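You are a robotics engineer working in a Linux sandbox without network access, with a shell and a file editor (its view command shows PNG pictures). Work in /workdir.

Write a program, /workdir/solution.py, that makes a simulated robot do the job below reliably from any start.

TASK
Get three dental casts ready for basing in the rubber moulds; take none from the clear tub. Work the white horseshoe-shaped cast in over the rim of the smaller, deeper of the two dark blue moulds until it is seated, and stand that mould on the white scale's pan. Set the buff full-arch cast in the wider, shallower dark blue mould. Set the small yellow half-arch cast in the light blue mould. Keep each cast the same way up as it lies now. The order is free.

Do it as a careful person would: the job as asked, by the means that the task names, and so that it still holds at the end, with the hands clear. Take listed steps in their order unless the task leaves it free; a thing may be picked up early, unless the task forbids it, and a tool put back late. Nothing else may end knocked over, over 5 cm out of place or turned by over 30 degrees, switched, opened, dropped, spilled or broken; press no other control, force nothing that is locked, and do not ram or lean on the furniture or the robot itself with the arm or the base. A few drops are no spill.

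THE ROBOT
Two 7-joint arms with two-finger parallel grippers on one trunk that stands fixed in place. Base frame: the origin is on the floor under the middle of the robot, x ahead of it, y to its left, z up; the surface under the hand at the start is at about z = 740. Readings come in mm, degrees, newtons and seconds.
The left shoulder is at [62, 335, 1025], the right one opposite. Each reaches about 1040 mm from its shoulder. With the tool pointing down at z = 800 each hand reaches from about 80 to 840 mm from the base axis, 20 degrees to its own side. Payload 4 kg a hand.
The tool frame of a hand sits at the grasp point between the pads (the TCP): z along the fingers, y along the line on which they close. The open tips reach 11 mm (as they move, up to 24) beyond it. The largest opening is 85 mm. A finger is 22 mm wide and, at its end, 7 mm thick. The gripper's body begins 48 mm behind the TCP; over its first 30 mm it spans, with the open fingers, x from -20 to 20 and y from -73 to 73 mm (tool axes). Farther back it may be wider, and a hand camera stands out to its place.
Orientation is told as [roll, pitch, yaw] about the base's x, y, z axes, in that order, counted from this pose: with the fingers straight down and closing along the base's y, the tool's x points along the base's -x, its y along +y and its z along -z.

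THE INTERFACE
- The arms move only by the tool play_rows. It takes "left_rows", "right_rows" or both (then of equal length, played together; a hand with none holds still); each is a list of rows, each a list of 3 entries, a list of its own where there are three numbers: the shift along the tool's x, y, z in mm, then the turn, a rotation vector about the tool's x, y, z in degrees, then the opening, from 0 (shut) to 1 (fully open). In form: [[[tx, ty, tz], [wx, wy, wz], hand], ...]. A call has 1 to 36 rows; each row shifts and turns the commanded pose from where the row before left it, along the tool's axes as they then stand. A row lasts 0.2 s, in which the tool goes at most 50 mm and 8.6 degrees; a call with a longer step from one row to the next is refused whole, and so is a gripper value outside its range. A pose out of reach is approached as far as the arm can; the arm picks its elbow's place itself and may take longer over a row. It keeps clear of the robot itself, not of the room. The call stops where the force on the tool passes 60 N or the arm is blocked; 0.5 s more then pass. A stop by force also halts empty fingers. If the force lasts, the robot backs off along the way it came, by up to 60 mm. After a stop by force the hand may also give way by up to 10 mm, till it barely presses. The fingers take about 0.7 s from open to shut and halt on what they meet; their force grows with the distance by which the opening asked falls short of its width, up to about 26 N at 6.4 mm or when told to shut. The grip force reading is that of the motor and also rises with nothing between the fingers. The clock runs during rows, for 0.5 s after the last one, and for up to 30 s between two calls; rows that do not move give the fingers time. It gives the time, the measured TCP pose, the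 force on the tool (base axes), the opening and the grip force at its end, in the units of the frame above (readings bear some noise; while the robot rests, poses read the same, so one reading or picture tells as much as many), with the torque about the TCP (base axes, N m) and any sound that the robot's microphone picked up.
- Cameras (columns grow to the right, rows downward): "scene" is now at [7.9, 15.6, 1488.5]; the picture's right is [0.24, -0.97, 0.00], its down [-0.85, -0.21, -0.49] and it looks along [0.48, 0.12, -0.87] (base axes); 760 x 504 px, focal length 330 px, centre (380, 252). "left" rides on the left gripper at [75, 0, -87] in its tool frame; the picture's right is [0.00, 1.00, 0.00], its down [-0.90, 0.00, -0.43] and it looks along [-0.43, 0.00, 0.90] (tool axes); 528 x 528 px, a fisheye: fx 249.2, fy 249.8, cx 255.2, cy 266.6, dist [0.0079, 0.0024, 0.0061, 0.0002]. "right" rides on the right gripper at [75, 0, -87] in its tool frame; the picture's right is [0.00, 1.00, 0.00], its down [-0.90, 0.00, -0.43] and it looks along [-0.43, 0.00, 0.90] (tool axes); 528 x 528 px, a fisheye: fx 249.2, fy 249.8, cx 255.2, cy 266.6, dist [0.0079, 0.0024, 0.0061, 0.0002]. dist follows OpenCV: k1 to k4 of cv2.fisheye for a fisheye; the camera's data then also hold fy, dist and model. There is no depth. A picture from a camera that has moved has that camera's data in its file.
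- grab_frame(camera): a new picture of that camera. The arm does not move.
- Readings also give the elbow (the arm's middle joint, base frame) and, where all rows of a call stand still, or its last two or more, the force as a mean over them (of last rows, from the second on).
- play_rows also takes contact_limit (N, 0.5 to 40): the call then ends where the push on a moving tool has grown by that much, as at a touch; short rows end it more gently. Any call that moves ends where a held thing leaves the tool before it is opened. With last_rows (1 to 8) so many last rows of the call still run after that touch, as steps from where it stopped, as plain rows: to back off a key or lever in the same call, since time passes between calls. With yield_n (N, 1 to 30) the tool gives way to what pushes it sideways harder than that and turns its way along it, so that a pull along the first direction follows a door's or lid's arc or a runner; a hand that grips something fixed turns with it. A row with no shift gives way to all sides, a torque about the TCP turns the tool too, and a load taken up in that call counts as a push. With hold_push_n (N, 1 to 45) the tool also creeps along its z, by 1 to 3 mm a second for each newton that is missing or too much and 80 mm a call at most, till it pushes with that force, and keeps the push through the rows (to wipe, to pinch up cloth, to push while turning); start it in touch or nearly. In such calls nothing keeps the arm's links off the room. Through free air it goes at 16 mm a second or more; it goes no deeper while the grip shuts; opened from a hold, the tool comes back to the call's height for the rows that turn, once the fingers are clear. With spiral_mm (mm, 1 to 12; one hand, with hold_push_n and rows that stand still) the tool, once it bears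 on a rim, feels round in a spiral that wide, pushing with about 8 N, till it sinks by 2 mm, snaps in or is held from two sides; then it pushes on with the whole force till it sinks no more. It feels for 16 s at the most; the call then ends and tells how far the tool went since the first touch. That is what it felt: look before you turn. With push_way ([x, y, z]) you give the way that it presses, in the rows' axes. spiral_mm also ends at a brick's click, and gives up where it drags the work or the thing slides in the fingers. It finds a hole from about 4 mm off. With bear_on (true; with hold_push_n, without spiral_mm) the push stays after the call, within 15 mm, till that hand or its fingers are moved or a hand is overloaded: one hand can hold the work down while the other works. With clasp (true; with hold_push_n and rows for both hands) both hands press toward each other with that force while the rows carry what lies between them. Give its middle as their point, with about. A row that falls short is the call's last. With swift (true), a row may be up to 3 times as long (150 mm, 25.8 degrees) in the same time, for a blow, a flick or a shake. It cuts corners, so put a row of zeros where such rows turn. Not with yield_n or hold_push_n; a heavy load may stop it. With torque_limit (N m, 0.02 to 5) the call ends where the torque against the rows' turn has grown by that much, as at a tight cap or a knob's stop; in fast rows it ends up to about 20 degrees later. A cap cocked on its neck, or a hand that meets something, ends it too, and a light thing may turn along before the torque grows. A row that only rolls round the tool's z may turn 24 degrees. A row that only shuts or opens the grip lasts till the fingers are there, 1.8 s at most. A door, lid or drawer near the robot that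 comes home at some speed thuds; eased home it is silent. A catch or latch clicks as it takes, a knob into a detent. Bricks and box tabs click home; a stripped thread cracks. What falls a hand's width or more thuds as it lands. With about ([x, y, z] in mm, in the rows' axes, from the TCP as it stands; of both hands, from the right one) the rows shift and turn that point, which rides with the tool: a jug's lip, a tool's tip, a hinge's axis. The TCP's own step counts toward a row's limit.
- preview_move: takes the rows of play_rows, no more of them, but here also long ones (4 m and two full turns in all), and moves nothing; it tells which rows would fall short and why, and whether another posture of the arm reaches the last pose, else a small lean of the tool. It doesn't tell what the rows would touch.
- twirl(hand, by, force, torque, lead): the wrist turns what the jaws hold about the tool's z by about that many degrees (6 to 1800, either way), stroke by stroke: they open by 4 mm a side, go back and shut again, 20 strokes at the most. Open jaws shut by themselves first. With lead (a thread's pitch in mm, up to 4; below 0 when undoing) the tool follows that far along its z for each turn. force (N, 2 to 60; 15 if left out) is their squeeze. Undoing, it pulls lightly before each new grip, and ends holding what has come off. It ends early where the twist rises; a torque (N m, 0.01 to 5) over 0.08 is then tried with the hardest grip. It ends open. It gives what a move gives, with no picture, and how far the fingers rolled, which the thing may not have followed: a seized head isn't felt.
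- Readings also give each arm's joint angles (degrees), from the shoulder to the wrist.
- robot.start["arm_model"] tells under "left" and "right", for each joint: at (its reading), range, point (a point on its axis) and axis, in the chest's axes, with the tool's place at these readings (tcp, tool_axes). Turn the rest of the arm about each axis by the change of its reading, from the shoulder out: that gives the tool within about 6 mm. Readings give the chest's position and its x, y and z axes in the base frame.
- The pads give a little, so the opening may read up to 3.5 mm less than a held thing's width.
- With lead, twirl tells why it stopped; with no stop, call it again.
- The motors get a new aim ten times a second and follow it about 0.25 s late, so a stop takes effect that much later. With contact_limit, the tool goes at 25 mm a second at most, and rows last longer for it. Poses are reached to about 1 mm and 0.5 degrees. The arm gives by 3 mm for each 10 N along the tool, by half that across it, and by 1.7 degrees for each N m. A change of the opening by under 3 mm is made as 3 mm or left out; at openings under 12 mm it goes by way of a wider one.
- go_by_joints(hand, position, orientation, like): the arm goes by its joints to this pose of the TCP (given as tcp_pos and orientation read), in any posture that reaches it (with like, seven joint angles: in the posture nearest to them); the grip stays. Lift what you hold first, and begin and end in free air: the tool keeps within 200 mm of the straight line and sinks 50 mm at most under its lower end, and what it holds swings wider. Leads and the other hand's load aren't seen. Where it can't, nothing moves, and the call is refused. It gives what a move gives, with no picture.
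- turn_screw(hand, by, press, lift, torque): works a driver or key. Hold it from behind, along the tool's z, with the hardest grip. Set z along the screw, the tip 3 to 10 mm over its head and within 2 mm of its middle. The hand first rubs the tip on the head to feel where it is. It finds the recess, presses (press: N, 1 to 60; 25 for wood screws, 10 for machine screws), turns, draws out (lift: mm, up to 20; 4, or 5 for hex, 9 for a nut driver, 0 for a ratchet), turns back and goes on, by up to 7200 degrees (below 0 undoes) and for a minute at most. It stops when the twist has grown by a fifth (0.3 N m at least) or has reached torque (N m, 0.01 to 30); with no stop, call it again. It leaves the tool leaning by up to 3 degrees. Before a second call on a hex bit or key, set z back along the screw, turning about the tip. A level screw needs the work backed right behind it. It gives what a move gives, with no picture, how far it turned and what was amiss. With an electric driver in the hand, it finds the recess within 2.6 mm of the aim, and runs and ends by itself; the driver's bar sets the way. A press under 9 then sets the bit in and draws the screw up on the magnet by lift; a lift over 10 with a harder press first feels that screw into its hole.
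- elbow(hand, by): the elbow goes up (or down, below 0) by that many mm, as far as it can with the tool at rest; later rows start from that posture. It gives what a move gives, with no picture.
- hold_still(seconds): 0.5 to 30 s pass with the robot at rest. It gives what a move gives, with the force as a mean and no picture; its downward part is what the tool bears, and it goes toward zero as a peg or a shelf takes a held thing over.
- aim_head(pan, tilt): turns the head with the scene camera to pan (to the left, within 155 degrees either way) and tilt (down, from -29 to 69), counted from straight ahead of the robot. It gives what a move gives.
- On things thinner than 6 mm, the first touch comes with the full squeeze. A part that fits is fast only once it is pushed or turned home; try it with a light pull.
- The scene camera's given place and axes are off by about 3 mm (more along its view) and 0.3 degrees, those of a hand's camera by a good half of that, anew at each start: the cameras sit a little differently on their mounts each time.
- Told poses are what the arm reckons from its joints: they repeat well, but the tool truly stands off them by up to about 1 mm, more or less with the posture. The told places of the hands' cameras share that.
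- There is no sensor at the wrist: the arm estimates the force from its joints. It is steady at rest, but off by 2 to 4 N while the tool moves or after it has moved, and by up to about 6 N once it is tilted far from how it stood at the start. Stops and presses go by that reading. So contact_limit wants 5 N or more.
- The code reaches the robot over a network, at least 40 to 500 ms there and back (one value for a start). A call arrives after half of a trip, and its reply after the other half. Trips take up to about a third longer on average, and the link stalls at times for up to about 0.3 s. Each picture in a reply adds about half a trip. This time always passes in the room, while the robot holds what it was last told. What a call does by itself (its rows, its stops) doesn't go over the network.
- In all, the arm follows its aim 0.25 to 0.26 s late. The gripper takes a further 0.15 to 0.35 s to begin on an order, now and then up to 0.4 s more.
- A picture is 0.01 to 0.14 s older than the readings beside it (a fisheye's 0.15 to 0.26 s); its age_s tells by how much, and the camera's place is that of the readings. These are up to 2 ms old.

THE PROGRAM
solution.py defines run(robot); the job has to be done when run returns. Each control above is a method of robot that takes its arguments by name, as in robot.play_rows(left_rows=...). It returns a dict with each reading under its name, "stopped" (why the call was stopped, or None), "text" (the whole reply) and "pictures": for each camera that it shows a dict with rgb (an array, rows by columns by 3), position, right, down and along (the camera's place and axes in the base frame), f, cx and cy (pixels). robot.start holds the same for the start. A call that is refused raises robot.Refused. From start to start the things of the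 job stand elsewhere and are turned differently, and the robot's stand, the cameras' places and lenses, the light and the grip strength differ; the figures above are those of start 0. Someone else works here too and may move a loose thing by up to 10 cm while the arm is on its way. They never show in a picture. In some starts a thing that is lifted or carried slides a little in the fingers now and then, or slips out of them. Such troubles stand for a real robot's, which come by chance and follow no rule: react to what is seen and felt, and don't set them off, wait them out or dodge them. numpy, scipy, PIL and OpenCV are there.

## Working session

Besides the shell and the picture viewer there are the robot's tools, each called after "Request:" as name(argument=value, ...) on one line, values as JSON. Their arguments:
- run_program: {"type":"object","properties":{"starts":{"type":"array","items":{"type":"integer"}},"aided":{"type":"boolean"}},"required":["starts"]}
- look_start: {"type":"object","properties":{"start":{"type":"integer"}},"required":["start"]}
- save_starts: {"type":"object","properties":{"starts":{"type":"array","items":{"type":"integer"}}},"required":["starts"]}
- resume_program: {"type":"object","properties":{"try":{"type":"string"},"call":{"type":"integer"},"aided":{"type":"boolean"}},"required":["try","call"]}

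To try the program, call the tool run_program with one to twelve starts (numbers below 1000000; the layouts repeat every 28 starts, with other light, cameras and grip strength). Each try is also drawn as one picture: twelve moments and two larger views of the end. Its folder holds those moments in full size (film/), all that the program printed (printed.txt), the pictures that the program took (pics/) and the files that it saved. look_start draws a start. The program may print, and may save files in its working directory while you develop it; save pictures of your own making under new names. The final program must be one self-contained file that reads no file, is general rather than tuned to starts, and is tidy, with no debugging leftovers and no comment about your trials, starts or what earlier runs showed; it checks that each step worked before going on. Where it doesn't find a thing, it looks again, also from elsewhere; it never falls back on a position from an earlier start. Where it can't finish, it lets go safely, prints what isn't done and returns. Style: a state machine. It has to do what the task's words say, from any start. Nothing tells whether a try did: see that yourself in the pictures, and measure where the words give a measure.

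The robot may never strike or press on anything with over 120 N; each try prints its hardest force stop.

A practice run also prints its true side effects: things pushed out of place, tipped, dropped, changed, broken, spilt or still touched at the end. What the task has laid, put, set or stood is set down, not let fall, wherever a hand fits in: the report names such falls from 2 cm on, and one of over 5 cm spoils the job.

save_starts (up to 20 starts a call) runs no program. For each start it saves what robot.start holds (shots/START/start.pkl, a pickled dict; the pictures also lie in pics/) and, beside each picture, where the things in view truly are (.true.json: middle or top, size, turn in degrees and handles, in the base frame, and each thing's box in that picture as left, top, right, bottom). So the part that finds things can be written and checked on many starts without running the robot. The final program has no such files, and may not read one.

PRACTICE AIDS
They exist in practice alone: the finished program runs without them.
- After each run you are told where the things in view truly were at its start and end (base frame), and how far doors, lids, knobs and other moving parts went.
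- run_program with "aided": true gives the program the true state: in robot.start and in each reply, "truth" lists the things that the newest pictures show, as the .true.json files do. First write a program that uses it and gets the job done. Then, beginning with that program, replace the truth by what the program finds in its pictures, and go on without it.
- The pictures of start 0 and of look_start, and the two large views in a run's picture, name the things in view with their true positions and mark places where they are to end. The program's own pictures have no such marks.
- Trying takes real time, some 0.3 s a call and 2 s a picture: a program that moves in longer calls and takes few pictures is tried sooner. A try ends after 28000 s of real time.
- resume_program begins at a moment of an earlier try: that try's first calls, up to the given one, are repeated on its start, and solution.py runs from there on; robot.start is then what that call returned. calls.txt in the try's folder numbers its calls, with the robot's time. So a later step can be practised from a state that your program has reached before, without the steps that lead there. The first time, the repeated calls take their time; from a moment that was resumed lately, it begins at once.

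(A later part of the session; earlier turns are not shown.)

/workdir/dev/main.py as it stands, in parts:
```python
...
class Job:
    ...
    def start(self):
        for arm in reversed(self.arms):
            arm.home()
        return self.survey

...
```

Request:
run_program(starts=[281,283,287,288,289,290,291,293,294,295,297,298])

```text
start 281: the program ran to its end; ended at 222 s after 123 calls; force stops 0; side effects: none; picture: runs/036_start281/film.png
truly, at the start (base frame, mm): white lower cast middle [775.0, 327.0, 752.0], turned -1.0 degrees; medium base former middle [643.0, 156.0, 754.0], turned -92.0 degrees; kitchen scale pan top [658.0, -200.0, 758.0], turned -90.0 degrees; buff upper cast middle [527.0, 286.0, 754.0], turned 151.0 degrees; large base former middle [707.0, 24.0, 750.0], turned -103.0 degrees; numbered yellow part cast middle [492.0, 79.0, 751.0], turned -46.0 degrees; small base former middle [559.0, -14.0, 756.0], turned 179.0 degrees; hollow printed model middle [506.0, 393.0, 754.0], turned -90.0 degrees; white cast scrap middle [642.0, 456.0, 767.0], turned -66.0 degrees; printed arch model middle [538.0, 512.0, 751.0], turned -90.0 degrees; yellow cast scrap middle [678.0, 445.0, 774.0], turned -121.0 degrees; yellow cast scrap middle [695.0, 424.0, 778.0], turned -130.0 degrees; blue impression tray middle [701.0, 471.0, 782.0], turned 139.0 degrees; yellow cast scrap middle [672.0, 494.0, 772.0], turned -146.0 degrees; kitchen scale tare button middle [554.0, -255.0, 759.0], slid to -0.0 (shut 0.0, open 2.0); yellow cast scrap middle [691.0, 494.0, 784.0], turned -157.0 degrees
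truly, at the end (base frame, mm): white lower cast middle [658.0, -201.0, 773.0], turned -61.0 degrees; medium base former middle [657.0, -202.0, 772.0], turned -60.0 degrees; kitchen scale pan top [658.0, -200.0, 758.0], turned -90.0 degrees; buff upper cast middle [711.0, 22.0, 758.0], turned 87.0 degrees; large base former middle [707.0, 24.0, 750.0], turned -103.0 degrees; numbered yellow part cast middle [566.0, -12.0, 755.0], turned -108.0 degrees; small base former middle [559.0, -14.0, 756.0], turned 179.0 degrees; hollow printed model middle [506.0, 393.0, 754.0], turned -90.0 degrees; printed arch model middle [538.0, 512.0, 751.0], turned -90.0 degrees; handpiece middle [534.0, 648.0, 753.0], turned 53.0 degrees; white cast scrap middle [642.0, 456.0, 767.0], turned -66.0 degrees; kitchen scale tare button middle [554.0, -255.0, 759.0], slid to -0.0 (shut 0.0, open 2.0); yellow cast scrap middle [672.0, 494.0, 772.0], turned -146.0 degrees; yellow cast scrap middle [678.0, 445.0, 774.0], turned -121.0 degrees; buff cast scrap middle [674.0, 467.0, 765.0], turned -144.0 degrees; yellow cast scrap middle [691.0, 494.0, 784.0], turned -157.0 degrees
truly, parts that move: kitchen scale tare button slides from 0 (shut) to 2 (open) mm: -0 at the start, -0 to -0 on the way, -0 at the end; collet ring turns from 0 (shut) to 60 (open) degrees: 0 at the start, 0 to 0 on the way, 0 at the end
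Done: the three casts are in their moulds, and the deep mould stands on the scale.

start 283: the program ran to its end; ended at 237 s after 123 calls; force stops 0; side effects: none; picture: runs/036_start283/film.png
truly, at the start (base frame, mm): white lower cast middle [479.0, 309.0, 752.0], turned 54.0 degrees; medium base former middle [791.0, 244.0, 754.0], turned 22.0 degrees; kitchen scale pan top [658.0, -150.0, 758.0], turned -90.0 degrees; buff upper cast middle [729.0, 122.0, 754.0], turned -167.0 degrees; large base former middle [888.0, 21.0, 750.0], turned 73.0 degrees; numbered yellow part cast middle [587.0, 224.0, 751.0], turned 39.0 degrees; small base former middle [603.0, 62.0, 756.0], turned -105.0 degrees; kitchen scale tare button middle [554.0, -205.0, 759.0], slid to -0.0 (shut 0.0, open 2.0); kitchen scale middle [640.0, -150.0, 749.0], turned -90.0 degrees; hollow printed model middle [506.0, 443.0, 754.0], turned -90.0 degrees; white cast scrap middle [642.0, 506.0, 767.0], turned -66.0 degrees; printed arch model middle [538.0, 562.0, 751.0], turned -90.0 degrees; yellow cast scrap middle [677.0, 496.0, 774.0], turned -121.0 degrees; yellow cast scrap middle [695.0, 474.0, 778.0], turned -130.0 degrees; blue impression tray middle [701.0, 522.0, 782.0], turned 139.0 degrees; buff cast scrap middle [673.0, 517.0, 765.0], turned -144.0 degrees
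truly, at the end (base frame, mm): white lower cast middle [660.0, -150.0, 773.0], turned -90.0 degrees; medium base former middle [658.0, -150.0, 772.0], turned -91.0 degrees; kitchen scale pan top [658.0, -150.0, 758.0], turned -90.0 degrees; buff upper cast middle [886.0, 23.0, 758.0], turned -78.0 degrees; large base former middle [888.0, 21.0, 750.0], turned 73.0 degrees; numbered yellow part cast middle [602.0, 68.0, 755.0], turned -40.0 degrees; small base former middle [603.0, 62.0, 756.0], turned -105.0 degrees; hollow printed model middle [506.0, 443.0, 754.0], turned -90.0 degrees; printed arch model middle [538.0, 562.0, 751.0], turned -90.0 degrees; white cast scrap middle [642.0, 506.0, 767.0], turned -66.0 degrees; collet ring middle [538.0, 694.0, 753.0], turned to 0.0 degrees (shut 0.0, open 60.0); handpiece middle [534.0, 698.0, 753.0], turned 53.0 degrees; yellow cast scrap middle [677.0, 496.0, 774.0], turned -121.0 degrees; yellow cast scrap middle [672.0, 544.0, 772.0], turned -146.0 degrees; kitchen scale tare button middle [554.0, -205.0, 759.0], slid to -0.0 (shut 0.0, open 2.0); blue impression tray middle [701.0, 522.0, 782.0], turned 139.0 degrees
truly, parts that move: kitchen scale tare button slides from 0 (shut) to 2 (open) mm: -0 at the start, -0 to -0 on the way, -0 at the end; collet ring turns from 0 (shut) to 60 (open) degrees: 0 at the start, 0 to 0 on the way, 0 at the end
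Done: the three casts are in their moulds, and the deep mould stands on the scale.

start 287: the program ran to its end; ended at 228 s after 110 calls; force stops 0; side effects: none; picture: runs/036_start287/film.png
truly, at the start (base frame, mm): white lower cast middle [428.0, 223.0, 752.0], turned 145.0 degrees; medium base former middle [539.0, 154.0, 754.0], turned -86.0 degrees; kitchen scale pan top [608.0, -200.0, 758.0], turned -90.0 degrees; buff upper cast middle [643.0, 318.0, 754.0], turned 156.0 degrees; large base former middle [665.0, 29.0, 750.0], turned 152.0 degrees; numbered yellow part cast middle [381.0, 115.0, 751.0], turned -115.0 degrees; small base former middle [479.0, 8.0, 756.0], turned -25.0 degrees; hollow printed model middle [456.0, 393.0, 754.0], turned -90.0 degrees; white cast scrap middle [592.0, 456.0, 767.0], turned -66.0 degrees; yellow cast scrap middle [645.0, 424.0, 778.0], turned -130.0 degrees; yellow cast scrap middle [628.0, 445.0, 774.0], turned -121.0 degrees; blue impression tray middle [651.0, 471.0, 782.0], turned 139.0 degrees; printed arch model middle [488.0, 512.0, 751.0], turned -90.0 degrees; yellow upper cast middle [635.0, 433.0, 757.0], turned 33.0 degrees; kitchen scale tare button middle [504.0, -255.0, 759.0], slid to -0.0 (shut 0.0, open 2.0); yellow cast scrap middle [641.0, 494.0, 784.0], turned -157.0 degrees
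truly, at the end (base frame, mm): white lower cast middle [609.0, -199.0, 773.0], turned 88.0 degrees; medium base former middle [611.0, -199.0, 772.0], turned 87.0 degrees; kitchen scale pan top [608.0, -200.0, 758.0], turned -90.0 degrees; buff upper cast middle [664.0, 24.0, 758.0], turned -19.0 degrees; large base former middle [665.0, 29.0, 750.0], turned 152.0 degrees; numbered yellow part cast middle [473.0, 6.0, 755.0], turned 41.0 degrees; small base former middle [479.0, 8.0, 756.0], turned -25.0 degrees; hollow printed model middle [456.0, 393.0, 754.0], turned -90.0 degrees; printed arch model middle [488.0, 512.0, 751.0], turned -90.0 degrees; collet ring middle [488.0, 644.0, 753.0], turned to 0.0 degrees (shut 0.0, open 60.0); handpiece middle [484.0, 648.0, 753.0], turned 53.0 degrees; white cast scrap middle [592.0, 456.0, 767.0], turned -66.0 degrees; kitchen scale tare button middle [504.0, -255.0, 759.0], slid to -0.0 (shut 0.0, open 2.0); yellow cast scrap middle [622.0, 494.0, 772.0], turned -146.0 degrees; yellow cast scrap middle [628.0, 445.0, 774.0], turned -121.0 degrees; yellow cast scrap middle [641.0, 494.0, 784.0], turned -157.0 degrees
truly, parts that move: kitchen scale tare button slides from 0 (shut) to 2 (open) mm: -0 at the start, -0 to -0 on the way, -0 at the end; collet ring turns from 0 (shut) to 60 (open) degrees: 0 at the start, 0 to 0 on the way, 0 at the end
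Done: the three casts are in their moulds, and the deep mould stands on the scale.

start 288: the program ran to its end; ended at 233 s after 109 calls; force stops 0; side effects: none; picture: runs/036_start288/film.png
truly, at the start (base frame, mm): white lower cast middle [543.0, 257.0, 752.0], turned -104.0 degrees; medium base former middle [639.0, 139.0, 754.0], turned -17.0 degrees; kitchen scale pan top [658.0, -200.0, 758.0], turned -90.0 degrees; buff upper cast middle [797.0, 295.0, 754.0], turned -142.0 degrees; large base former middle [811.0, -26.0, 750.0], turned -112.0 degrees; numbered yellow part cast middle [449.0, 40.0, 751.0], turned -71.0 degrees; small base former middle [628.0, 14.0, 756.0], turned 120.0 degrees; hollow printed model middle [506.0, 393.0, 754.0], turned -90.0 degrees; kitchen scale tare button middle [554.0, -255.0, 759.0], slid to -0.0 (shut 0.0, open 2.0); white cast scrap middle [642.0, 456.0, 767.0], turned -66.0 degrees; yellow cast scrap middle [695.0, 424.0, 778.0], turned -130.0 degrees; yellow cast scrap middle [677.0, 446.0, 774.0], turned -121.0 degrees; printed arch model middle [538.0, 512.0, 751.0], turned -90.0 degrees; blue impression tray middle [701.0, 472.0, 782.0], turned 139.0 degrees; yellow upper cast middle [685.0, 433.0, 757.0], turned 33.0 degrees; kitchen scale middle [640.0, -200.0, 749.0], turned -90.0 degrees
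truly, at the end (base frame, mm): white lower cast middle [654.0, -199.0, 773.0], turned 90.0 degrees; medium base former middle [657.0, -200.0, 772.0], turned 90.0 degrees; kitchen scale pan top [658.0, -200.0, 758.0], turned -90.0 degrees; buff upper cast middle [817.0, -24.0, 758.0], turned -111.0 degrees; large base former middle [811.0, -26.0, 750.0], turned -112.0 degrees; numbered yellow part cast middle [634.0, 11.0, 755.0], turned -169.0 degrees; small base former middle [628.0, 14.0, 756.0], turned 120.0 degrees; hollow printed model middle [506.0, 393.0, 754.0], turned -90.0 degrees; printed arch model middle [538.0, 512.0, 751.0], turned -90.0 degrees; handpiece middle [534.0, 648.0, 753.0], turned 53.0 degrees; collet ring middle [538.0, 644.0, 753.0], turned to 0.0 degrees (shut 0.0, open 60.0); white cast scrap middle [642.0, 456.0, 767.0], turned -66.0 degrees; kitchen scale tare button middle [554.0, -255.0, 759.0], slid to -0.0 (shut 0.0, open 2.0); yellow cast scrap middle [672.0, 494.0, 772.0], turned -146.0 degrees; pink wax rod middle [578.0, 678.0, 742.0], turned -141.0 degrees; yellow cast scrap middle [677.0, 446.0, 774.0], turned -121.0 degrees
truly, parts that move: kitchen scale tare button slides from 0 (shut) to 2 (open) mm: -0 at the start, -0 to -0 on the way, -0 at the end; collet ring turns from 0 (shut) to 60 (open) degrees: 0 at the start, 0 to 0 on the way, 0 at the end
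Done: the three casts are in their moulds, and the deep mould stands on the scale.

start 289: the program ran to its end; ended at 218 s after 111 calls; force stops 0; side effects: none; picture: runs/036_start289/film.png
truly, at the start (base frame, mm): white lower cast middle [418.0, 273.0, 752.0], turned 63.0 degrees; medium base former middle [571.0, 134.0, 754.0], turned 175.0 degrees; kitchen scale pan top [558.0, -200.0, 758.0], turned -90.0 degrees; buff upper cast middle [792.0, 403.0, 754.0], turned -87.0 degrees; large base former middle [701.0, -29.0, 750.0], turned 56.0 degrees; numbered yellow part cast middle [522.0, 247.0, 751.0], turned 20.0 degrees; small base former middle [365.0, 25.0, 756.0], turned 160.0 degrees; yellow cast scrap middle [595.0, 424.0, 778.0], turned -130.0 degrees; yellow cast scrap middle [578.0, 445.0, 774.0], turned -121.0 degrees; white cast scrap middle [542.0, 456.0, 767.0], turned -66.0 degrees; blue impression tray middle [601.0, 471.0, 782.0], turned 139.0 degrees; buff cast scrap middle [574.0, 467.0, 765.0], turned -144.0 degrees; yellow upper cast middle [585.0, 433.0, 757.0], turned 33.0 degrees; hollow printed model middle [406.0, 393.0, 754.0], turned -90.0 degrees; yellow cast scrap middle [591.0, 494.0, 784.0], turned -157.0 degrees; yellow cast scrap middle [572.0, 494.0, 772.0], turned -146.0 degrees
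truly, at the end (base frame, mm): white lower cast middle [553.0, -200.0, 773.0], turned 91.0 degrees; medium base former middle [556.0, -200.0, 772.0], turned 90.0 degrees; kitchen scale pan top [558.0, -200.0, 758.0], turned -90.0 degrees; buff upper cast middle [696.0, -26.0, 758.0], turned -115.0 degrees; large base former middle [701.0, -29.0, 750.0], turned 56.0 degrees; numbered yellow part cast middle [372.0, 25.0, 755.0], turned -128.0 degrees; small base former middle [364.0, 24.0, 756.0], turned 159.0 degrees; hollow printed model middle [406.0, 393.0, 754.0], turned -90.0 degrees; printed arch model middle [438.0, 512.0, 751.0], turned -90.0 degrees; white cast scrap middle [542.0, 456.0, 767.0], turned -66.0 degrees; collet ring middle [438.0, 644.0, 753.0], turned to 0.0 degrees (shut 0.0, open 60.0); handpiece middle [434.0, 648.0, 753.0], turned 53.0 degrees; yellow cast scrap middle [572.0, 494.0, 772.0], turned -146.0 degrees; yellow cast scrap middle [578.0, 445.0, 774.0], turned -121.0 degrees; yellow cast scrap middle [591.0, 494.0, 784.0], turned -157.0 degrees; blue impression tray middle [601.0, 471.0, 782.0], turned 139.0 degrees
truly, parts that move: collet ring turns from 0 (shut) to 60 (open) degrees: 0 at the start, 0 to 0 on the way, 0 at the end; kitchen scale tare button slides from 0 (shut) to 2 (open) mm: -0 at the start, -0 to -0 on the way, -0 at the end
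Done: the three casts are in their moulds, and the deep mould stands on the scale.

start 290: the program ran to its end; ended at 199 s after 109 calls; force stops 0; side effects: none; picture: runs/036_start290/film.png
truly, at the start (base frame, mm): white lower cast middle [564.0, 365.0, 752.0], turned 3.0 degrees; medium base former middle [467.0, 209.0, 754.0], turned -1.0 degrees; kitchen scale pan top [608.0, -150.0, 758.0], turned -90.0 degrees; buff upper cast middle [797.0, 350.0, 754.0], turned -37.0 degrees; large base former middle [865.0, -23.0, 750.0], turned 170.0 degrees; numbered yellow part cast middle [375.0, 310.0, 751.0], turned -81.0 degrees; small base former middle [455.0, 67.0, 756.0], turned -104.0 degrees; hollow printed model middle [456.0, 443.0, 754.0], turned -90.0 degrees; yellow cast scrap middle [645.0, 474.0, 778.0], turned -130.0 degrees; white cast scrap middle [592.0, 506.0, 767.0], turned -66.0 degrees; yellow cast scrap middle [628.0, 495.0, 774.0], turned -121.0 degrees; blue impression tray middle [651.0, 521.0, 782.0], turned 139.0 degrees; yellow upper cast middle [635.0, 483.0, 757.0], turned 33.0 degrees; buff cast scrap middle [624.0, 517.0, 765.0], turned -144.0 degrees; clear tub middle [654.0, 515.0, 774.0], turned -148.0 degrees; yellow cast scrap middle [641.0, 544.0, 784.0], turned -157.0 degrees
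truly, at the end (base frame, mm): white lower cast middle [605.0, -150.0, 773.0], turned 90.0 degrees; medium base former middle [607.0, -151.0, 772.0], turned 90.0 degrees; kitchen scale pan top [608.0, -150.0, 758.0], turned -90.0 degrees; buff upper cast middle [863.0, -24.0, 758.0], turned -104.0 degrees; large base former middle [865.0, -23.0, 750.0], turned 170.0 degrees; numbered yellow part cast middle [454.0, 72.0, 755.0], turned -30.0 degrees; small base former middle [455.0, 67.0, 756.0], turned -104.0 degrees; hollow printed model middle [456.0, 443.0, 754.0], turned -90.0 degrees; printed arch model middle [488.0, 562.0, 751.0], turned -90.0 degrees; white cast scrap middle [592.0, 506.0, 767.0], turned -66.0 degrees; collet ring middle [488.0, 694.0, 753.0], turned to 0.0 degrees (shut 0.0, open 60.0); handpiece middle [484.0, 698.0, 753.0], turned 53.0 degrees; yellow cast scrap middle [628.0, 495.0, 774.0], turned -121.0 degrees; yellow cast scrap middle [622.0, 544.0, 772.0], turned -146.0 degrees; blue impression tray middle [651.0, 521.0, 782.0], turned 139.0 degrees; yellow cast scrap middle [641.0, 544.0, 784.0], turned -157.0 degrees
truly, parts that move: collet ring turns from 0 (shut) to 60 (open) degrees: 0 at the start, 0 to 0 on the way, 0 at the end; kitchen scale tare button slides from 0 (shut) to 2 (open) mm: -0 at the start, -0 to -0 on the way, -0 at the end
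Done: the three casts are in their moulds, and the deep mould stands on the scale.

start 291: the program ran to its end; ended at 292 s after 135 calls; force stops 0; side effects: none; picture: runs/036_start291/film.png
truly, at the start (base frame, mm): white lower cast middle [476.0, 329.0, 752.0], turned -86.0 degrees; medium base former middle [626.0, 219.0, 754.0], turned 132.0 degrees; kitchen scale pan top [608.0, -150.0, 758.0], turned -90.0 degrees; buff upper cast middle [738.0, 322.0, 754.0], turned 132.0 degrees; large base former middle [773.0, -18.0, 750.0], turned -107.0 degrees; numbered yellow part cast middle [397.0, 283.0, 751.0], turned -167.0 degrees; small base former middle [518.0, 63.0, 756.0], turned -29.0 degrees; hollow printed model middle [456.0, 443.0, 754.0], turned -90.0 degrees; white cast scrap middle [592.0, 506.0, 767.0], turned -66.0 degrees; yellow cast scrap middle [645.0, 474.0, 778.0], turned -130.0 degrees; yellow cast scrap middle [628.0, 495.0, 774.0], turned -121.0 degrees; blue impression tray middle [651.0, 521.0, 782.0], turned 139.0 degrees; yellow upper cast middle [635.0, 483.0, 757.0], turned 33.0 degrees; buff cast scrap middle [624.0, 517.0, 765.0], turned -144.0 degrees; yellow cast scrap middle [641.0, 544.0, 784.0], turned -157.0 degrees; yellow cast scrap middle [622.0, 544.0, 772.0], turned -146.0 degrees
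truly, at the end (base frame, mm): white lower cast middle [606.0, -146.0, 773.0], turned 108.0 degrees; medium base former middle [607.0, -146.0, 772.0], turned 109.0 degrees; kitchen scale pan top [608.0, -150.0, 758.0], turned -90.0 degrees; buff upper cast middle [776.0, -17.0, 758.0], turned 83.0 degrees; large base former middle [773.0, -18.0, 750.0], turned -107.0 degrees; numbered yellow part cast middle [511.0, 70.0, 755.0], turned 36.0 degrees; small base former middle [518.0, 63.0, 756.0], turned -29.0 degrees; hollow printed model middle [456.0, 443.0, 754.0], turned -90.0 degrees; printed arch model middle [488.0, 562.0, 751.0], turned -90.0 degrees; white cast scrap middle [592.0, 506.0, 767.0], turned -66.0 degrees; collet ring middle [488.0, 694.0, 753.0], turned to 0.0 degrees (shut 0.0, open 60.0); handpiece middle [484.0, 698.0, 753.0], turned 53.0 degrees; yellow cast scrap middle [628.0, 495.0, 774.0], turned -121.0 degrees; yellow cast scrap middle [622.0, 544.0, 772.0], turned -146.0 degrees; buff cast scrap middle [624.0, 517.0, 765.0], turned -144.0 degrees; blue impression tray middle [651.0, 521.0, 782.0], turned 139.0 degrees
truly, parts that move: collet ring turns from 0 (shut) to 60 (open) degrees: 0 at the start, 0 to 0 on the way, 0 at the end; kitchen scale tare button slides from 0 (shut) to 2 (open) mm: -0 at the start, -0 to -0 on the way, -0 at the end
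Setback: the left arm was stopped: stopped in row 8 (left hand): the held thing left the tool; the commanded pose is now the measured one
Done: the three casts are in their moulds, and the deep mould stands on the scale.

start 293: the program ran to its end; ended at 239 s after 110 calls; force stops 0; side effects: none; picture: runs/036_start293/film.png
truly, at the start (base frame, mm): white lower cast middle [452.0, 88.0, 752.0], turned 156.0 degrees; medium base former middle [576.0, 98.0, 754.0], turned 154.0 degrees; kitchen scale pan top [558.0, -200.0, 758.0], turned -90.0 degrees; buff upper cast middle [841.0, 88.0, 754.0], turned -97.0 degrees; large base former middle [801.0, -11.0, 750.0], turned 9.0 degrees; numbered yellow part cast middle [363.0, 323.0, 751.0], turned 29.0 degrees; small base former middle [626.0, -39.0, 756.0], turned -95.0 degrees; yellow cast scrap middle [595.0, 424.0, 778.0], turned -130.0 degrees; yellow cast scrap middle [578.0, 445.0, 774.0], turned -121.0 degrees; blue impression tray middle [601.0, 471.0, 782.0], turned 139.0 degrees; white cast scrap middle [542.0, 456.0, 767.0], turned -66.0 degrees; yellow upper cast middle [585.0, 433.0, 757.0], turned 33.0 degrees; buff cast scrap middle [574.0, 467.0, 765.0], turned -144.0 degrees; clear tub middle [604.0, 465.0, 774.0], turned -148.0 degrees; yellow cast scrap middle [591.0, 494.0, 784.0], turned -157.0 degrees; hollow printed model middle [406.0, 393.0, 754.0], turned -90.0 degrees
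truly, at the end (base frame, mm): white lower cast middle [558.0, -200.0, 773.0], turned 87.0 degrees; medium base former middle [560.0, -200.0, 772.0], turned 87.0 degrees; kitchen scale pan top [558.0, -200.0, 758.0], turned -90.0 degrees; buff upper cast middle [803.0, -6.0, 758.0], turned -161.0 degrees; large base former middle [801.0, -11.0, 750.0], turned 9.0 degrees; numbered yellow part cast middle [624.0, -35.0, 755.0], turned -21.0 degrees; small base former middle [626.0, -39.0, 756.0], turned -95.0 degrees; hollow printed model middle [406.0, 393.0, 754.0], turned -90.0 degrees; printed arch model middle [438.0, 512.0, 751.0], turned -90.0 degrees; white cast scrap middle [542.0, 456.0, 767.0], turned -66.0 degrees; collet ring middle [438.0, 644.0, 753.0], turned to 0.0 degrees (shut 0.0, open 60.0); handpiece middle [434.0, 648.0, 753.0], turned 53.0 degrees; yellow cast scrap middle [572.0, 494.0, 772.0], turned -146.0 degrees; yellow cast scrap middle [578.0, 445.0, 774.0], turned -121.0 degrees; yellow cast scrap middle [591.0, 494.0, 784.0], turned -157.0 degrees; blue impression tray middle [601.0, 471.0, 782.0], turned 139.0 degrees
truly, parts that move: collet ring turns from 0 (shut) to 60 (open) degrees: 0 at the start, 0 to 0 on the way, 0 at the end; kitchen scale tare button slides from 0 (shut) to 2 (open) mm: -0 at the start, -0 to -0 on the way, -0 at the end
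Done: the three casts are in their moulds, and the deep mould stands on the scale.

start 294: the program ran to its end; ended at 240 s after 109 calls; force stops 0; side effects: none; picture: runs/036_start294/film.png
truly, at the start (base frame, mm): white lower cast middle [683.0, 204.0, 752.0], turned 47.0 degrees; medium base former middle [508.0, 250.0, 754.0], turned -16.0 degrees; kitchen scale pan top [658.0, -200.0, 758.0], turned -90.0 degrees; buff upper cast middle [833.0, 216.0, 754.0], turned -140.0 degrees; large base former middle [643.0, 26.0, 750.0], turned -135.0 degrees; numbered yellow part cast middle [529.0, 151.0, 751.0], turned -48.0 degrees; small base former middle [485.0, -4.0, 756.0], turned -66.0 degrees; kitchen scale tare button middle [554.0, -255.0, 759.0], slid to -0.0 (shut 0.0, open 2.0); hollow printed model middle [506.0, 393.0, 754.0], turned -90.0 degrees; kitchen scale middle [640.0, -200.0, 749.0], turned -90.0 degrees; white cast scrap middle [642.0, 456.0, 767.0], turned -66.0 degrees; yellow cast scrap middle [695.0, 424.0, 778.0], turned -130.0 degrees; yellow cast scrap middle [678.0, 445.0, 774.0], turned -121.0 degrees; blue impression tray middle [701.0, 471.0, 782.0], turned 139.0 degrees; printed arch model middle [538.0, 512.0, 751.0], turned -90.0 degrees; buff cast scrap middle [674.0, 467.0, 765.0], turned -144.0 degrees
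truly, at the end (base frame, mm): white lower cast middle [650.0, -199.0, 773.0], turned 89.0 degrees; medium base former middle [652.0, -199.0, 772.0], turned 90.0 degrees; kitchen scale pan top [658.0, -200.0, 758.0], turned -90.0 degrees; buff upper cast middle [648.0, 21.0, 758.0], turned -67.0 degrees; large base former middle [643.0, 26.0, 750.0], turned -135.0 degrees; numbered yellow part cast middle [480.0, 3.0, 755.0], turned 2.0 degrees; small base former middle [485.0, -3.0, 756.0], turned -66.0 degrees; hollow printed model middle [506.0, 393.0, 754.0], turned -90.0 degrees; printed arch model middle [538.0, 512.0, 751.0], turned -90.0 degrees; handpiece middle [534.0, 648.0, 753.0], turned 53.0 degrees; collet ring middle [538.0, 644.0, 753.0], turned to 0.0 degrees (shut 0.0, open 60.0); white cast scrap middle [642.0, 456.0, 767.0], turned -66.0 degrees; kitchen scale tare button middle [554.0, -255.0, 759.0], slid to -0.0 (shut 0.0, open 2.0); yellow cast scrap middle [672.0, 494.0, 772.0], turned -146.0 degrees; pink wax rod middle [578.0, 678.0, 742.0], turned -141.0 degrees; yellow cast scrap middle [678.0, 445.0, 774.0], turned -121.0 degrees
truly, parts that move: kitchen scale tare button slides from 0 (shut) to 2 (open) mm: -0 at the start, -0 to -0 on the way, -0 at the end; collet ring turns from 0 (shut) to 60 (open) degrees: 0 at the start, 0 to 0 on the way, 0 at the end
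Done: the three casts are in their moulds, and the deep mould stands on the scale.

start 295: the program ran to its end; ended at 536 s after 230 calls; force stops 0; side effects: none; picture: runs/036_start295/film.png
truly, at the start (base frame, mm): white lower cast middle [650.0, 181.0, 752.0], turned -20.0 degrees; medium base former middle [368.0, 219.0, 754.0], turned 45.0 degrees; kitchen scale pan top [558.0, -150.0, 758.0], turned -90.0 degrees; buff upper cast middle [824.0, 161.0, 754.0], turned 80.0 degrees; large base former middle [538.0, 57.0, 750.0], turned 70.0 degrees; numbered yellow part cast middle [549.0, 258.0, 751.0], turned 97.0 degrees; small base former middle [395.0, 77.0, 756.0], turned -71.0 degrees; kitchen scale middle [540.0, -150.0, 749.0], turned -90.0 degrees; kitchen scale tare button middle [454.0, -205.0, 759.0], slid to -0.0 (shut 0.0, open 2.0); hollow printed model middle [406.0, 443.0, 754.0], turned -90.0 degrees; yellow cast scrap middle [595.0, 474.0, 778.0], turned -130.0 degrees; white cast scrap middle [542.0, 506.0, 767.0], turned -66.0 degrees; yellow cast scrap middle [578.0, 495.0, 774.0], turned -121.0 degrees; blue impression tray middle [601.0, 521.0, 782.0], turned 139.0 degrees; buff cast scrap middle [574.0, 517.0, 765.0], turned -144.0 degrees; yellow upper cast middle [585.0, 483.0, 757.0], turned 33.0 degrees
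truly, at the end (base frame, mm): white lower cast middle [554.0, -150.0, 773.0], turned 91.0 degrees; medium base former middle [557.0, -150.0, 772.0], turned 91.0 degrees; kitchen scale pan top [558.0, -150.0, 758.0], turned -90.0 degrees; buff upper cast middle [529.0, 57.0, 758.0], turned 102.0 degrees; large base former middle [538.0, 57.0, 750.0], turned 70.0 degrees; numbered yellow part cast middle [392.0, 84.0, 755.0], turned -1.0 degrees; small base former middle [395.0, 77.0, 756.0], turned -71.0 degrees; hollow printed model middle [406.0, 443.0, 754.0], turned -90.0 degrees; printed arch model middle [438.0, 562.0, 751.0], turned -90.0 degrees; white cast scrap middle [542.0, 506.0, 767.0], turned -66.0 degrees; yellow cast scrap middle [578.0, 495.0, 774.0], turned -121.0 degrees; yellow cast scrap middle [572.0, 544.0, 772.0], turned -146.0 degrees; buff cast scrap middle [574.0, 517.0, 765.0], turned -144.0 degrees; blue impression tray middle [601.0, 521.0, 782.0], turned 139.0 degrees; yellow cast scrap middle [595.0, 474.0, 778.0], turned -130.0 degrees; yellow cast scrap middle [591.0, 544.0, 784.0], turned -157.0 degrees
truly, parts that move: kitchen scale tare button slides from 0 (shut) to 2 (open) mm: -0 at the start, -0 to -0 on the way, -0 at the end; collet ring turns from 0 (shut) to 60 (open) degrees: 0 at the start, 0 to 0 on the way, 0 at the end
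Setback: the right arm was stopped: stopped in row 5 (right hand): the held thing left the tool; the commanded pose is now the measured one
Setback: the right arm was stopped: stopped in row 3 (right hand): the held thing left the tool; the commanded pose is now the measured one
Setback: the right arm fell short of its goal
Setback: the right arm was stopped: stopped in row 6 (right hand): the held thing left the tool; the commanded pose is now the measured one
Done: the three casts are in their moulds, and the deep mould stands on the scale.

start 297: the program ran to its end; ended at 210 s after 109 calls; force stops 0; side effects: none; picture: runs/036_start297/film.png
truly, at the start (base frame, mm): white lower cast middle [490.0, 195.0, 752.0], turned 147.0 degrees; medium base former middle [637.0, 135.0, 754.0], turned 174.0 degrees; kitchen scale pan top [608.0, -200.0, 758.0], turned -90.0 degrees; buff upper cast middle [760.0, 290.0, 754.0], turned -55.0 degrees; large base former middle [796.0, -65.0, 750.0], turned -112.0 degrees; numbered yellow part cast middle [461.0, 333.0, 751.0], turned -111.0 degrees; small base former middle [602.0, -33.0, 756.0], turned 29.0 degrees; kitchen scale tare button middle [504.0, -255.0, 759.0], slid to -0.0 (shut 0.0, open 2.0); kitchen scale middle [590.0, -200.0, 749.0], turned -90.0 degrees; hollow printed model middle [456.0, 393.0, 754.0], turned -90.0 degrees; yellow cast scrap middle [645.0, 424.0, 778.0], turned -130.0 degrees; white cast scrap middle [592.0, 456.0, 767.0], turned -66.0 degrees; yellow cast scrap middle [628.0, 445.0, 774.0], turned -121.0 degrees; yellow upper cast middle [635.0, 433.0, 757.0], turned 33.0 degrees; blue impression tray middle [651.0, 471.0, 782.0], turned 139.0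 degrees; buff cast scrap middle [624.0, 467.0, 765.0], turned -144.0 degrees
truly, at the end (base frame, mm): white lower cast middle [603.0, -197.0, 773.0], turned 108.0 degrees; medium base former middle [606.0, -196.0, 772.0], turned 107.0 degrees; kitchen scale pan top [608.0, -200.0, 758.0], turned -90.0 degrees; buff upper cast middle [802.0, -64.0, 758.0], turned -112.0 degrees; large base former middle [796.0, -65.0, 750.0], turned -112.0 degrees; numbered yellow part cast middle [598.0, -39.0, 755.0], turned -106.0 degrees; small base former middle [602.0, -34.0, 756.0], turned 30.0 degrees; hollow printed model middle [456.0, 393.0, 754.0], turned -90.0 degrees; printed arch model middle [488.0, 512.0, 751.0], turned -90.0 degrees; collet ring middle [488.0, 644.0, 753.0], turned to 0.0 degrees (shut 0.0, open 60.0); handpiece middle [484.0, 648.0, 753.0], turned 53.0 degrees; white cast scrap middle [592.0, 456.0, 767.0], turned -66.0 degrees; kitchen scale tare button middle [504.0, -255.0, 759.0], slid to -0.0 (shut 0.0, open 2.0); yellow cast scrap middle [622.0, 494.0, 772.0], turned -146.0 degrees; yellow cast scrap middle [628.0, 445.0, 774.0], turned -121.0 degrees; yellow cast scrap middle [641.0, 494.0, 784.0], turned -157.0 degrees
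truly, parts that move: kitchen scale tare button slides from 0 (shut) to 2 (open) mm: -0 at the start, -0 to -0 on the way, -0 at the end; collet ring turns from 0 (shut) to 60 (open) degrees: 0 at the start, 0 to 0 on the way, 0 at the end
Done: the three casts are in their moulds, and the deep mould stands on the scale.

start 298: the program ran to its end; ended at 228 s after 108 calls; force stops 0; side effects: none; picture: runs/036_start298/film.png
truly, at the start (base frame, mm): white lower cast middle [461.0, 345.0, 752.0], turned 138.0 degrees; medium base former middle [519.0, 200.0, 754.0], turned 87.0 degrees; kitchen scale pan top [558.0, -150.0, 758.0], turned -90.0 degrees; buff upper cast middle [602.0, 357.0, 754.0], turned 6.0 degrees; large base former middle [800.0, -76.0, 750.0], turned 146.0 degrees; numbered yellow part cast middle [416.0, 205.0, 751.0], turned 176.0 degrees; small base former middle [409.0, 59.0, 756.0], turned -91.0 degrees; kitchen scale middle [540.0, -150.0, 749.0], turned -90.0 degrees; yellow cast scrap middle [595.0, 474.0, 778.0], turned -130.0 degrees; blue impression tray middle [601.0, 522.0, 782.0], turned 139.0 degrees; yellow cast scrap middle [577.0, 496.0, 774.0], turned -121.0 degrees; white cast scrap middle [542.0, 506.0, 767.0], turned -66.0 degrees; yellow cast scrap middle [591.0, 545.0, 784.0], turned -157.0 degrees; kitchen scale tare button middle [454.0, -205.0, 759.0], slid to -0.0 (shut 0.0, open 2.0); buff cast scrap middle [573.0, 517.0, 765.0], turned -144.0 degrees; yellow cast scrap middle [572.0, 544.0, 772.0], turned -146.0 degrees
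truly, at the end (base frame, mm): white lower cast middle [557.0, -148.0, 773.0], turned 89.0 degrees; medium base former middle [559.0, -148.0, 772.0], turned 89.0 degrees; kitchen scale pan top [558.0, -150.0, 758.0], turned -90.0 degrees; buff upper cast middle [798.0, -77.0, 758.0], turned -125.0 degrees; large base former middle [800.0, -76.0, 750.0], turned 146.0 degrees; numbered yellow part cast middle [407.0, 64.0, 755.0], turned -19.0 degrees; small base former middle [409.0, 59.0, 756.0], turned -91.0 degrees; hollow printed model middle [406.0, 443.0, 754.0], turned -90.0 degrees; printed arch model middle [438.0, 562.0, 751.0], turned -90.0 degrees; white cast scrap middle [542.0, 506.0, 767.0], turned -66.0 degrees; yellow cast scrap middle [577.0, 496.0, 774.0], turned -121.0 degrees; yellow cast scrap middle [572.0, 544.0, 772.0], turned -146.0 degrees; blue impression tray middle [601.0, 522.0, 782.0], turned 139.0 degrees; yellow cast scrap middle [595.0, 474.0, 778.0], turned -130.0 degrees; yellow cast scrap middle [591.0, 545.0, 784.0], turned -157.0 degrees; collet ring middle [438.0, 694.0, 753.0], turned to 0.0 degrees (shut 0.0, open 60.0)
truly, parts that move: kitchen scale tare button slides from 0 (shut) to 2 (open) mm: -0 at the start, -0 to -0 on the way, -0 at the end; collet ring turns from 0 (shut) to 60 (open) degrees: 0 at the start, 0 to 0 on the way, 0 at the end
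Done: the three casts are in their moulds, and the deep mould stands on the scale.
```

```bash
cd /workdir && ls runs/036_start295 runs/036_start295/pics | head -120 | tr '\n' ' '; echo; cut -c1-200 runs/036_start295/calls.txt | sed -n 30,190p | grep -v grab_frame | head -130
```

```text
runs/036_start295: calls.txt film film.png pics printed.txt solution.py  runs/036_start295/pics: 000_left.json 000_left.png 000_right.json 000_right.png 000_scene.json 000_scene.png 006_scene.json 006_scene.png 007_left.json 007_left.png 009_left.json 009_left.png 012_left.json 012_left.png 014_left.json 014_left.png 018_right.json 018_right.png 021_right.json 021_right.png 026_left.json 026_left.png 031_left.json 031_left.png 035_left.json 035_left.png 038_left.json 038_left.png 044_left.json 044_left.png 048_left.json 048_left.png 053_left.json 053_left.png 057_left.json 057_left.png 063_left.json 063_left.png 069_right.json 069_right.png 073_right.json 073_right.png 081_scene.json 081_scene.png 082_left.json 082_left.png 084_left.json 084_left.png 086_left.json 086_left.png 089_left.json 089_left.png 092_right.json 092_right.png 095_right.json 095_right.png 100_right.json 100_right.png 105_right.json 105_right.png 112_scene.json 112_scene.png 113_left.json 113_left.png 115_left.json 115_left.png 117_left.json 117_left.png 119_left.json 119_left.png 123_right.json 123_right.png 125_right.json 125_right.png 130_right.json 130_right.png 140_scene.json 140_scene.png 141_left.json 141_left.png 143_left.json 143_left.png 145_left.json 145_left.png 147_left.json 147_left.png 151_right.json 151_right.png 153_right.json 153_right.png 158_right.json 158_right.png 162_right.json 162_right.png 170_scene.json 170_scene.png 171_left.json 171_left.png 173_left.json 173_left.png 175_left.json 175_left.png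 177_left.json 177_left.png 180_right.json 180_right.png 183_right.json 183_right.png 188_left.json 188_left.png 192_left.json 
30 80.6 s play_rows
31 82.8 s play_rows
32 84.4 s play_rows
33 86.4 s play_rows
35 91.1 s play_rows
36 94.9 s play_rows
38 97.2 s play_rows
39 99.4 s play_rows
40 101.2 s play_rows
42 103.5 s play_rows
43 106.1 s play_rows
45 108.3 s play_rows
46 110.7 s play_rows
47 112.3 s play_rows
48 114.3 s play_rows
50 120.2 s play_rows
51 121.6 s play_rows
52 126.9 s play_rows
54 129.2 s play_rows
55 130.8 s play_rows
56 133.1 s play_rows
58 135.2 s play_rows
59 137.0 s play_rows
60 138.2 s play_rows
61 143.4 s play_rows
62 144.7 s aim_head
65 148.9 s play_rows
67 151.6 s play_rows
69 154.5 s play_rows
71 159.6 s play_rows
72 162.6 s play_rows
74 165.4 s play_rows
76 169.2 s play_rows
77 188.8 s play_rows
78 194.0 s play_rows
80 196.2 s play_rows
81 198.0 s play_rows
82 200.3 s play_rows
84 202.4 s play_rows
85 204.2 s play_rows
86 205.6 s play_rows
87 210.8 s play_rows
88 212.1 s aim_head
91 215.3 s play_rows
93 218.1 s play_rows
95 221.7 s play_rows
97 225.8 s play_rows
98 229.4 s play_rows
100 232.2 s play_rows
102 236.6 s play_rows
103 253.0 s play_rows
104 258.2 s play_rows
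106 260.5 s play_rows
107 262.1 s play_rows
108 264.4 s play_rows
109 266.8 s play_rows
110 268.4 s play_rows
111 269.8 s play_rows
112 275.0 s play_rows
113 276.3 s aim_head
116 279.5 s play_rows
118 282.9 s play_rows
120 285.9 s play_rows
122 290.2 s play_rows
123 293.6 s play_rows
125 296.4 s play_rows
127 300.4 s play_rows
128 318.0 s play_rows
129 323.3 s play_rows
131 325.5 s play_rows
132 327.1 s play_rows
133 329.2 s play_rows
135 331.5 s play_rows
136 333.8 s play_rows
137 335.6 s play_rows
138 336.6 s play_rows
139 341.8 s play_rows
140 343.1 s aim_head
143 347.2 s play_rows
145 350.6 s play_rows
147 353.6 s play_rows
149 358.1 s play_rows
150 361.0 s play_rows
152 363.8 s play_rows
154 367.4 s play_rows
155 387.6 s play_rows
156 393.6 s play_rows
158 395.9 s play_rows
159 397.5 s play_rows
160 399.6 s play_rows
162 401.8 s play_rows
163 405.7 s play_rows
165 408.7 s play_rows
167 410.8 s play_rows
168 412.8 s play_rows
169 414.2 s play_rows
170 416.2 s play_rows
172 418.5 s play_rows
173 420.3 s play_rows
174 422.9 s play_rows
175 424.5 s play_rows
176 426.3 s play_rows
177 428.1 s play_rows
178 430.7 s play_rows
179 432.3 s play_rows
180 433.7 s play_rows
181 438.4 s play_rows
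182 440.6 s play_rows
183 445.9 s play_rows
185 448.0 s play_rows
186 450.2 s play_rows
187 452.3 s play_rows
189 454.5 s play_rows
190 458.8 s play_rows
```

View /workdir/runs/036_start295/film.png

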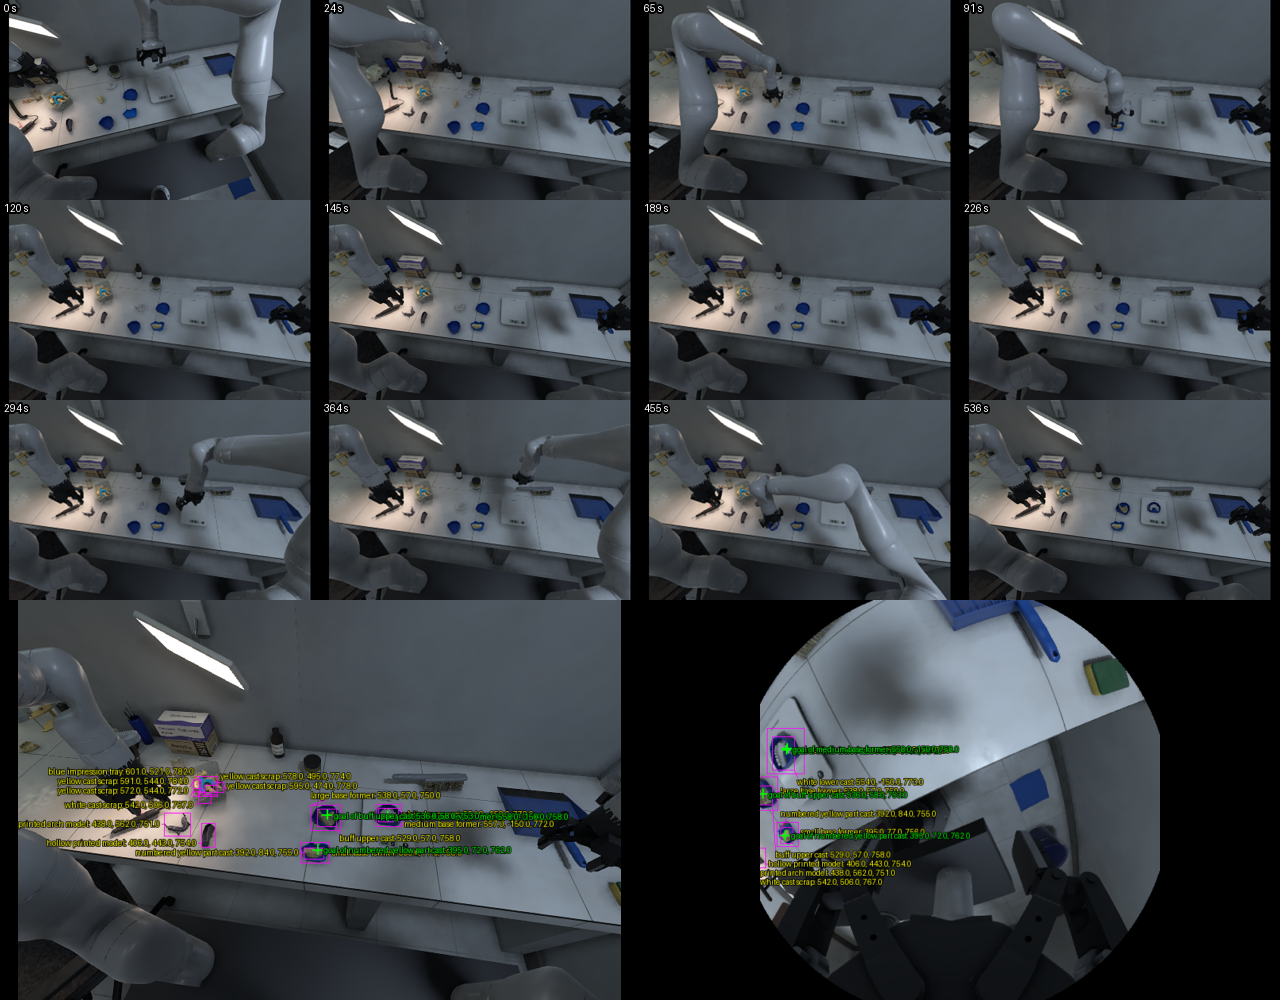

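```bash
cd /workdir && sed -n 100,113p runs/036_start295/calls.txt; cat > solution.py <<'E'
def run(robot):
    print(robot.start['text'][:1500])
    for t in robot.grab_frame(camera='right').get('truth',[]):
        if 'white lower' in t['name']: print(t)
E
python3 - <<'E'
from PIL import Image
ims=[Image.open(f'/workdir/runs/036_start295/pics/{n}_right.png') for n in ('100','105','130','158')]
W=Image.new('RGB',(1056,1056))
for i,m in enumerate(ims): W.paste(m,(528*(i%2),528*(i//2)))
W.save('/workdir/view/a.png')
E
```

```text
100 232.2 s play_rows
101 232.6 s grab_frame
102 236.6 s play_rows
103 253.0 s play_rows
104 258.2 s play_rows
105 258.5 s grab_frame
106 260.5 s play_rows
107 262.1 s play_rows
108 264.4 s play_rows
109 266.8 s play_rows
110 268.4 s play_rows
111 269.8 s play_rows
112 275.0 s play_rows
113 276.3 s aim_head
```

View /workdir/view/a.png

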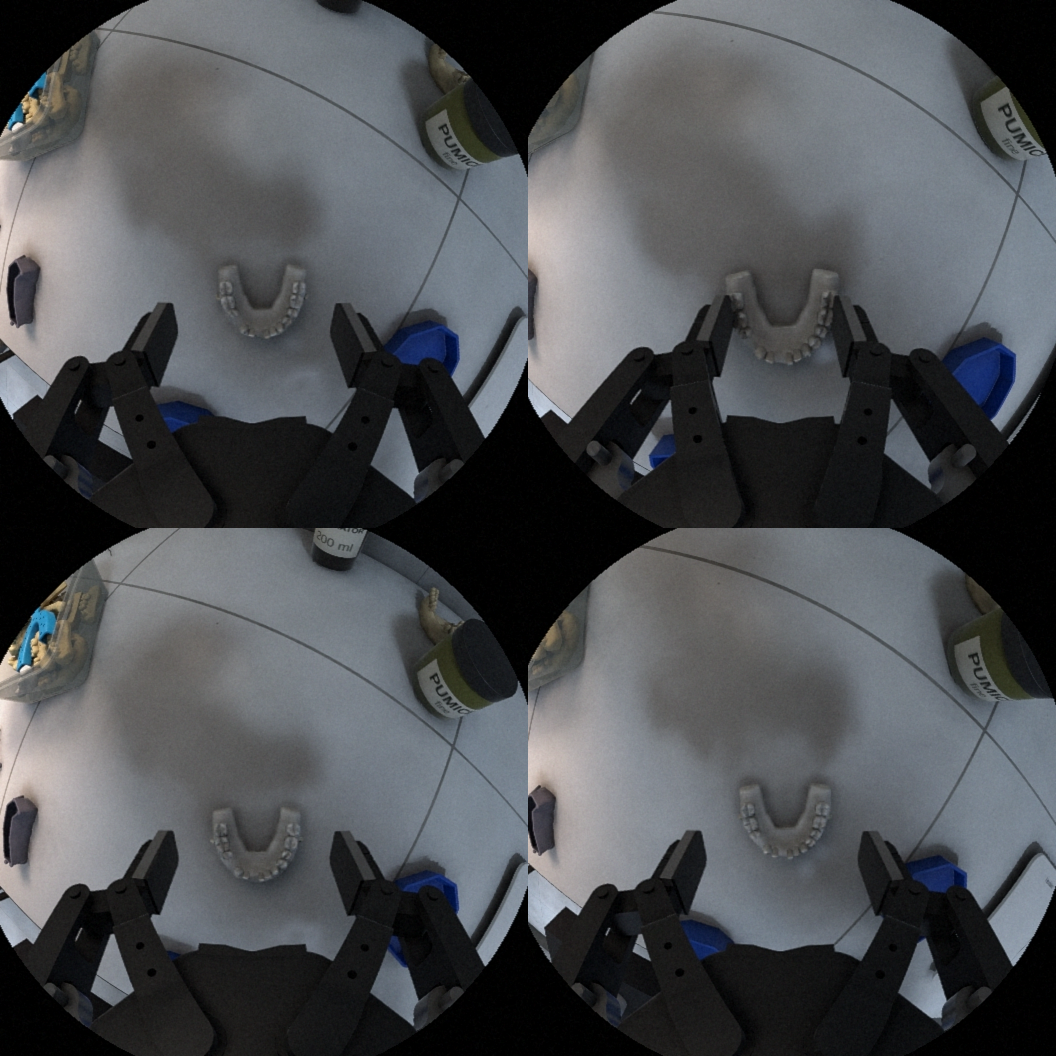

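Request:
resume_program(try="036_start295", call=107, aided=true)

```text
start 295: the program ran to its end; ended at 263 s after 1 calls; force stops 0; side effects: none; picture: runs/037_start295/film.png
truly, at the start (base frame, mm): white lower cast middle [650.0, 181.0, 752.0], turned -20.0 degrees; medium base former middle [368.0, 219.0, 754.0], turned 45.0 degrees; kitchen scale pan top [558.0, -150.0, 758.0], turned -90.0 degrees; buff upper cast middle [824.0, 161.0, 754.0], turned 80.0 degrees; large base former middle [538.0, 57.0, 750.0], turned 70.0 degrees; numbered yellow part cast middle [549.0, 258.0, 751.0], turned 97.0 degrees; small base former middle [395.0, 77.0, 756.0], turned -71.0 degrees; kitchen scale middle [540.0, -150.0, 749.0], turned -90.0 degrees; kitchen scale tare button middle [454.0, -205.0, 759.0], slid to -0.0 (shut 0.0, open 2.0); hollow printed model middle [406.0, 443.0, 754.0], turned -90.0 degrees; yellow cast scrap middle [595.0, 474.0, 778.0], turned -130.0 degrees; white cast scrap middle [542.0, 506.0, 767.0], turned -66.0 degrees; yellow cast scrap middle [578.0, 495.0, 774.0], turned -121.0 degrees; blue impression tray middle [601.0, 521.0, 782.0], turned 139.0 degrees; buff cast scrap middle [574.0, 517.0, 765.0], turned -144.0 degrees; yellow upper cast middle [585.0, 483.0, 757.0], turned 33.0 degrees
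truly, at the end (base frame, mm): white lower cast middle [528.0, 226.0, 752.0], turned -60.0 degrees; medium base former middle [368.0, 219.0, 754.0], turned 45.0 degrees; kitchen scale pan top [558.0, -150.0, 758.0], turned -90.0 degrees; buff upper cast middle [824.0, 161.0, 754.0], turned 80.0 degrees; large base former middle [538.0, 57.0, 750.0], turned 70.0 degrees; numbered yellow part cast middle [392.0, 84.0, 755.0], turned -1.0 degrees; small base former middle [395.0, 77.0, 756.0], turned -71.0 degrees; pumice jar middle [740.0, 140.0, 777.0], turned -90.0 degrees; pumice jar lid middle [740.0, 140.0, 811.0], turned -90.0 degrees; hollow printed model middle [406.0, 443.0, 754.0], turned -90.0 degrees; yellow cast scrap middle [595.0, 474.0, 778.0], turned -130.0 degrees; yellow upper cast middle [585.0, 483.0, 757.0], turned 33.0 degrees; yellow cast scrap middle [578.0, 495.0, 774.0], turned -121.0 degrees; white cast scrap middle [542.0, 506.0, 767.0], turned -66.0 degrees; printed arch model middle [438.0, 562.0, 751.0], turned -90.0 degrees; buff cast scrap middle [574.0, 517.0, 765.0], turned -144.0 degrees
truly, parts that move: kitchen scale tare button slides from 0 (shut) to 2 (open) mm: -0 at the start, -0 to -0 on the way, -0 at the end
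time_s: 262.1
left_tcp_pos: [340.1, 470.0, 998.1]
left_orientation: [0.0, 0.1, -153.5]
left_ft_force: [1.4, 0.8, 1.4]
left_torque: [-0.14, 0.18, -0.03]
left_grip_width: 40.1
left_gripper_force: 0.0
left_joint angles: [-31.8, 4.2, -5.3, 111.6, 0.4, 64.1, -0.1]
left_elbow: [82.9, 351.2, 1444.2]
right_tcp_pos: [532.0, 230.0, 773.9]
right_orientation: [0.1, 25.0, -151.6]
right_ft_force: [3.1, 0.7, -0.5]
right_torque: [-0.06, 0.43, 0.2]
right_grip_width: 80.0
right_gripper_force: 0.1
right_joint angles: [51.4, 59.3, -6.1, 67.5, 29.1, 33.7, -46.7]
right_elbow: [290.0, -51.0, 1240.8]
right joints allow a turn about the tool's z of: [180.0, -240.0]
chest position: [0.0, -0.2, 1024.8]
chest axes: [[1.0, 0.0, 0.0], [0.0, 1.0, 0.0], [0.0, 0.0, 1.0]]
head pan, tilt: [8.1, 51.9]
{'name': 'white lower cast', 'centre': [528.0, 226.0, 752.0], 'size': [70.0, 57.0, 24.0], 'yaw': -60.0, 'tilt': 0, 'foot_top_z': [740.0, 764.0]}
```

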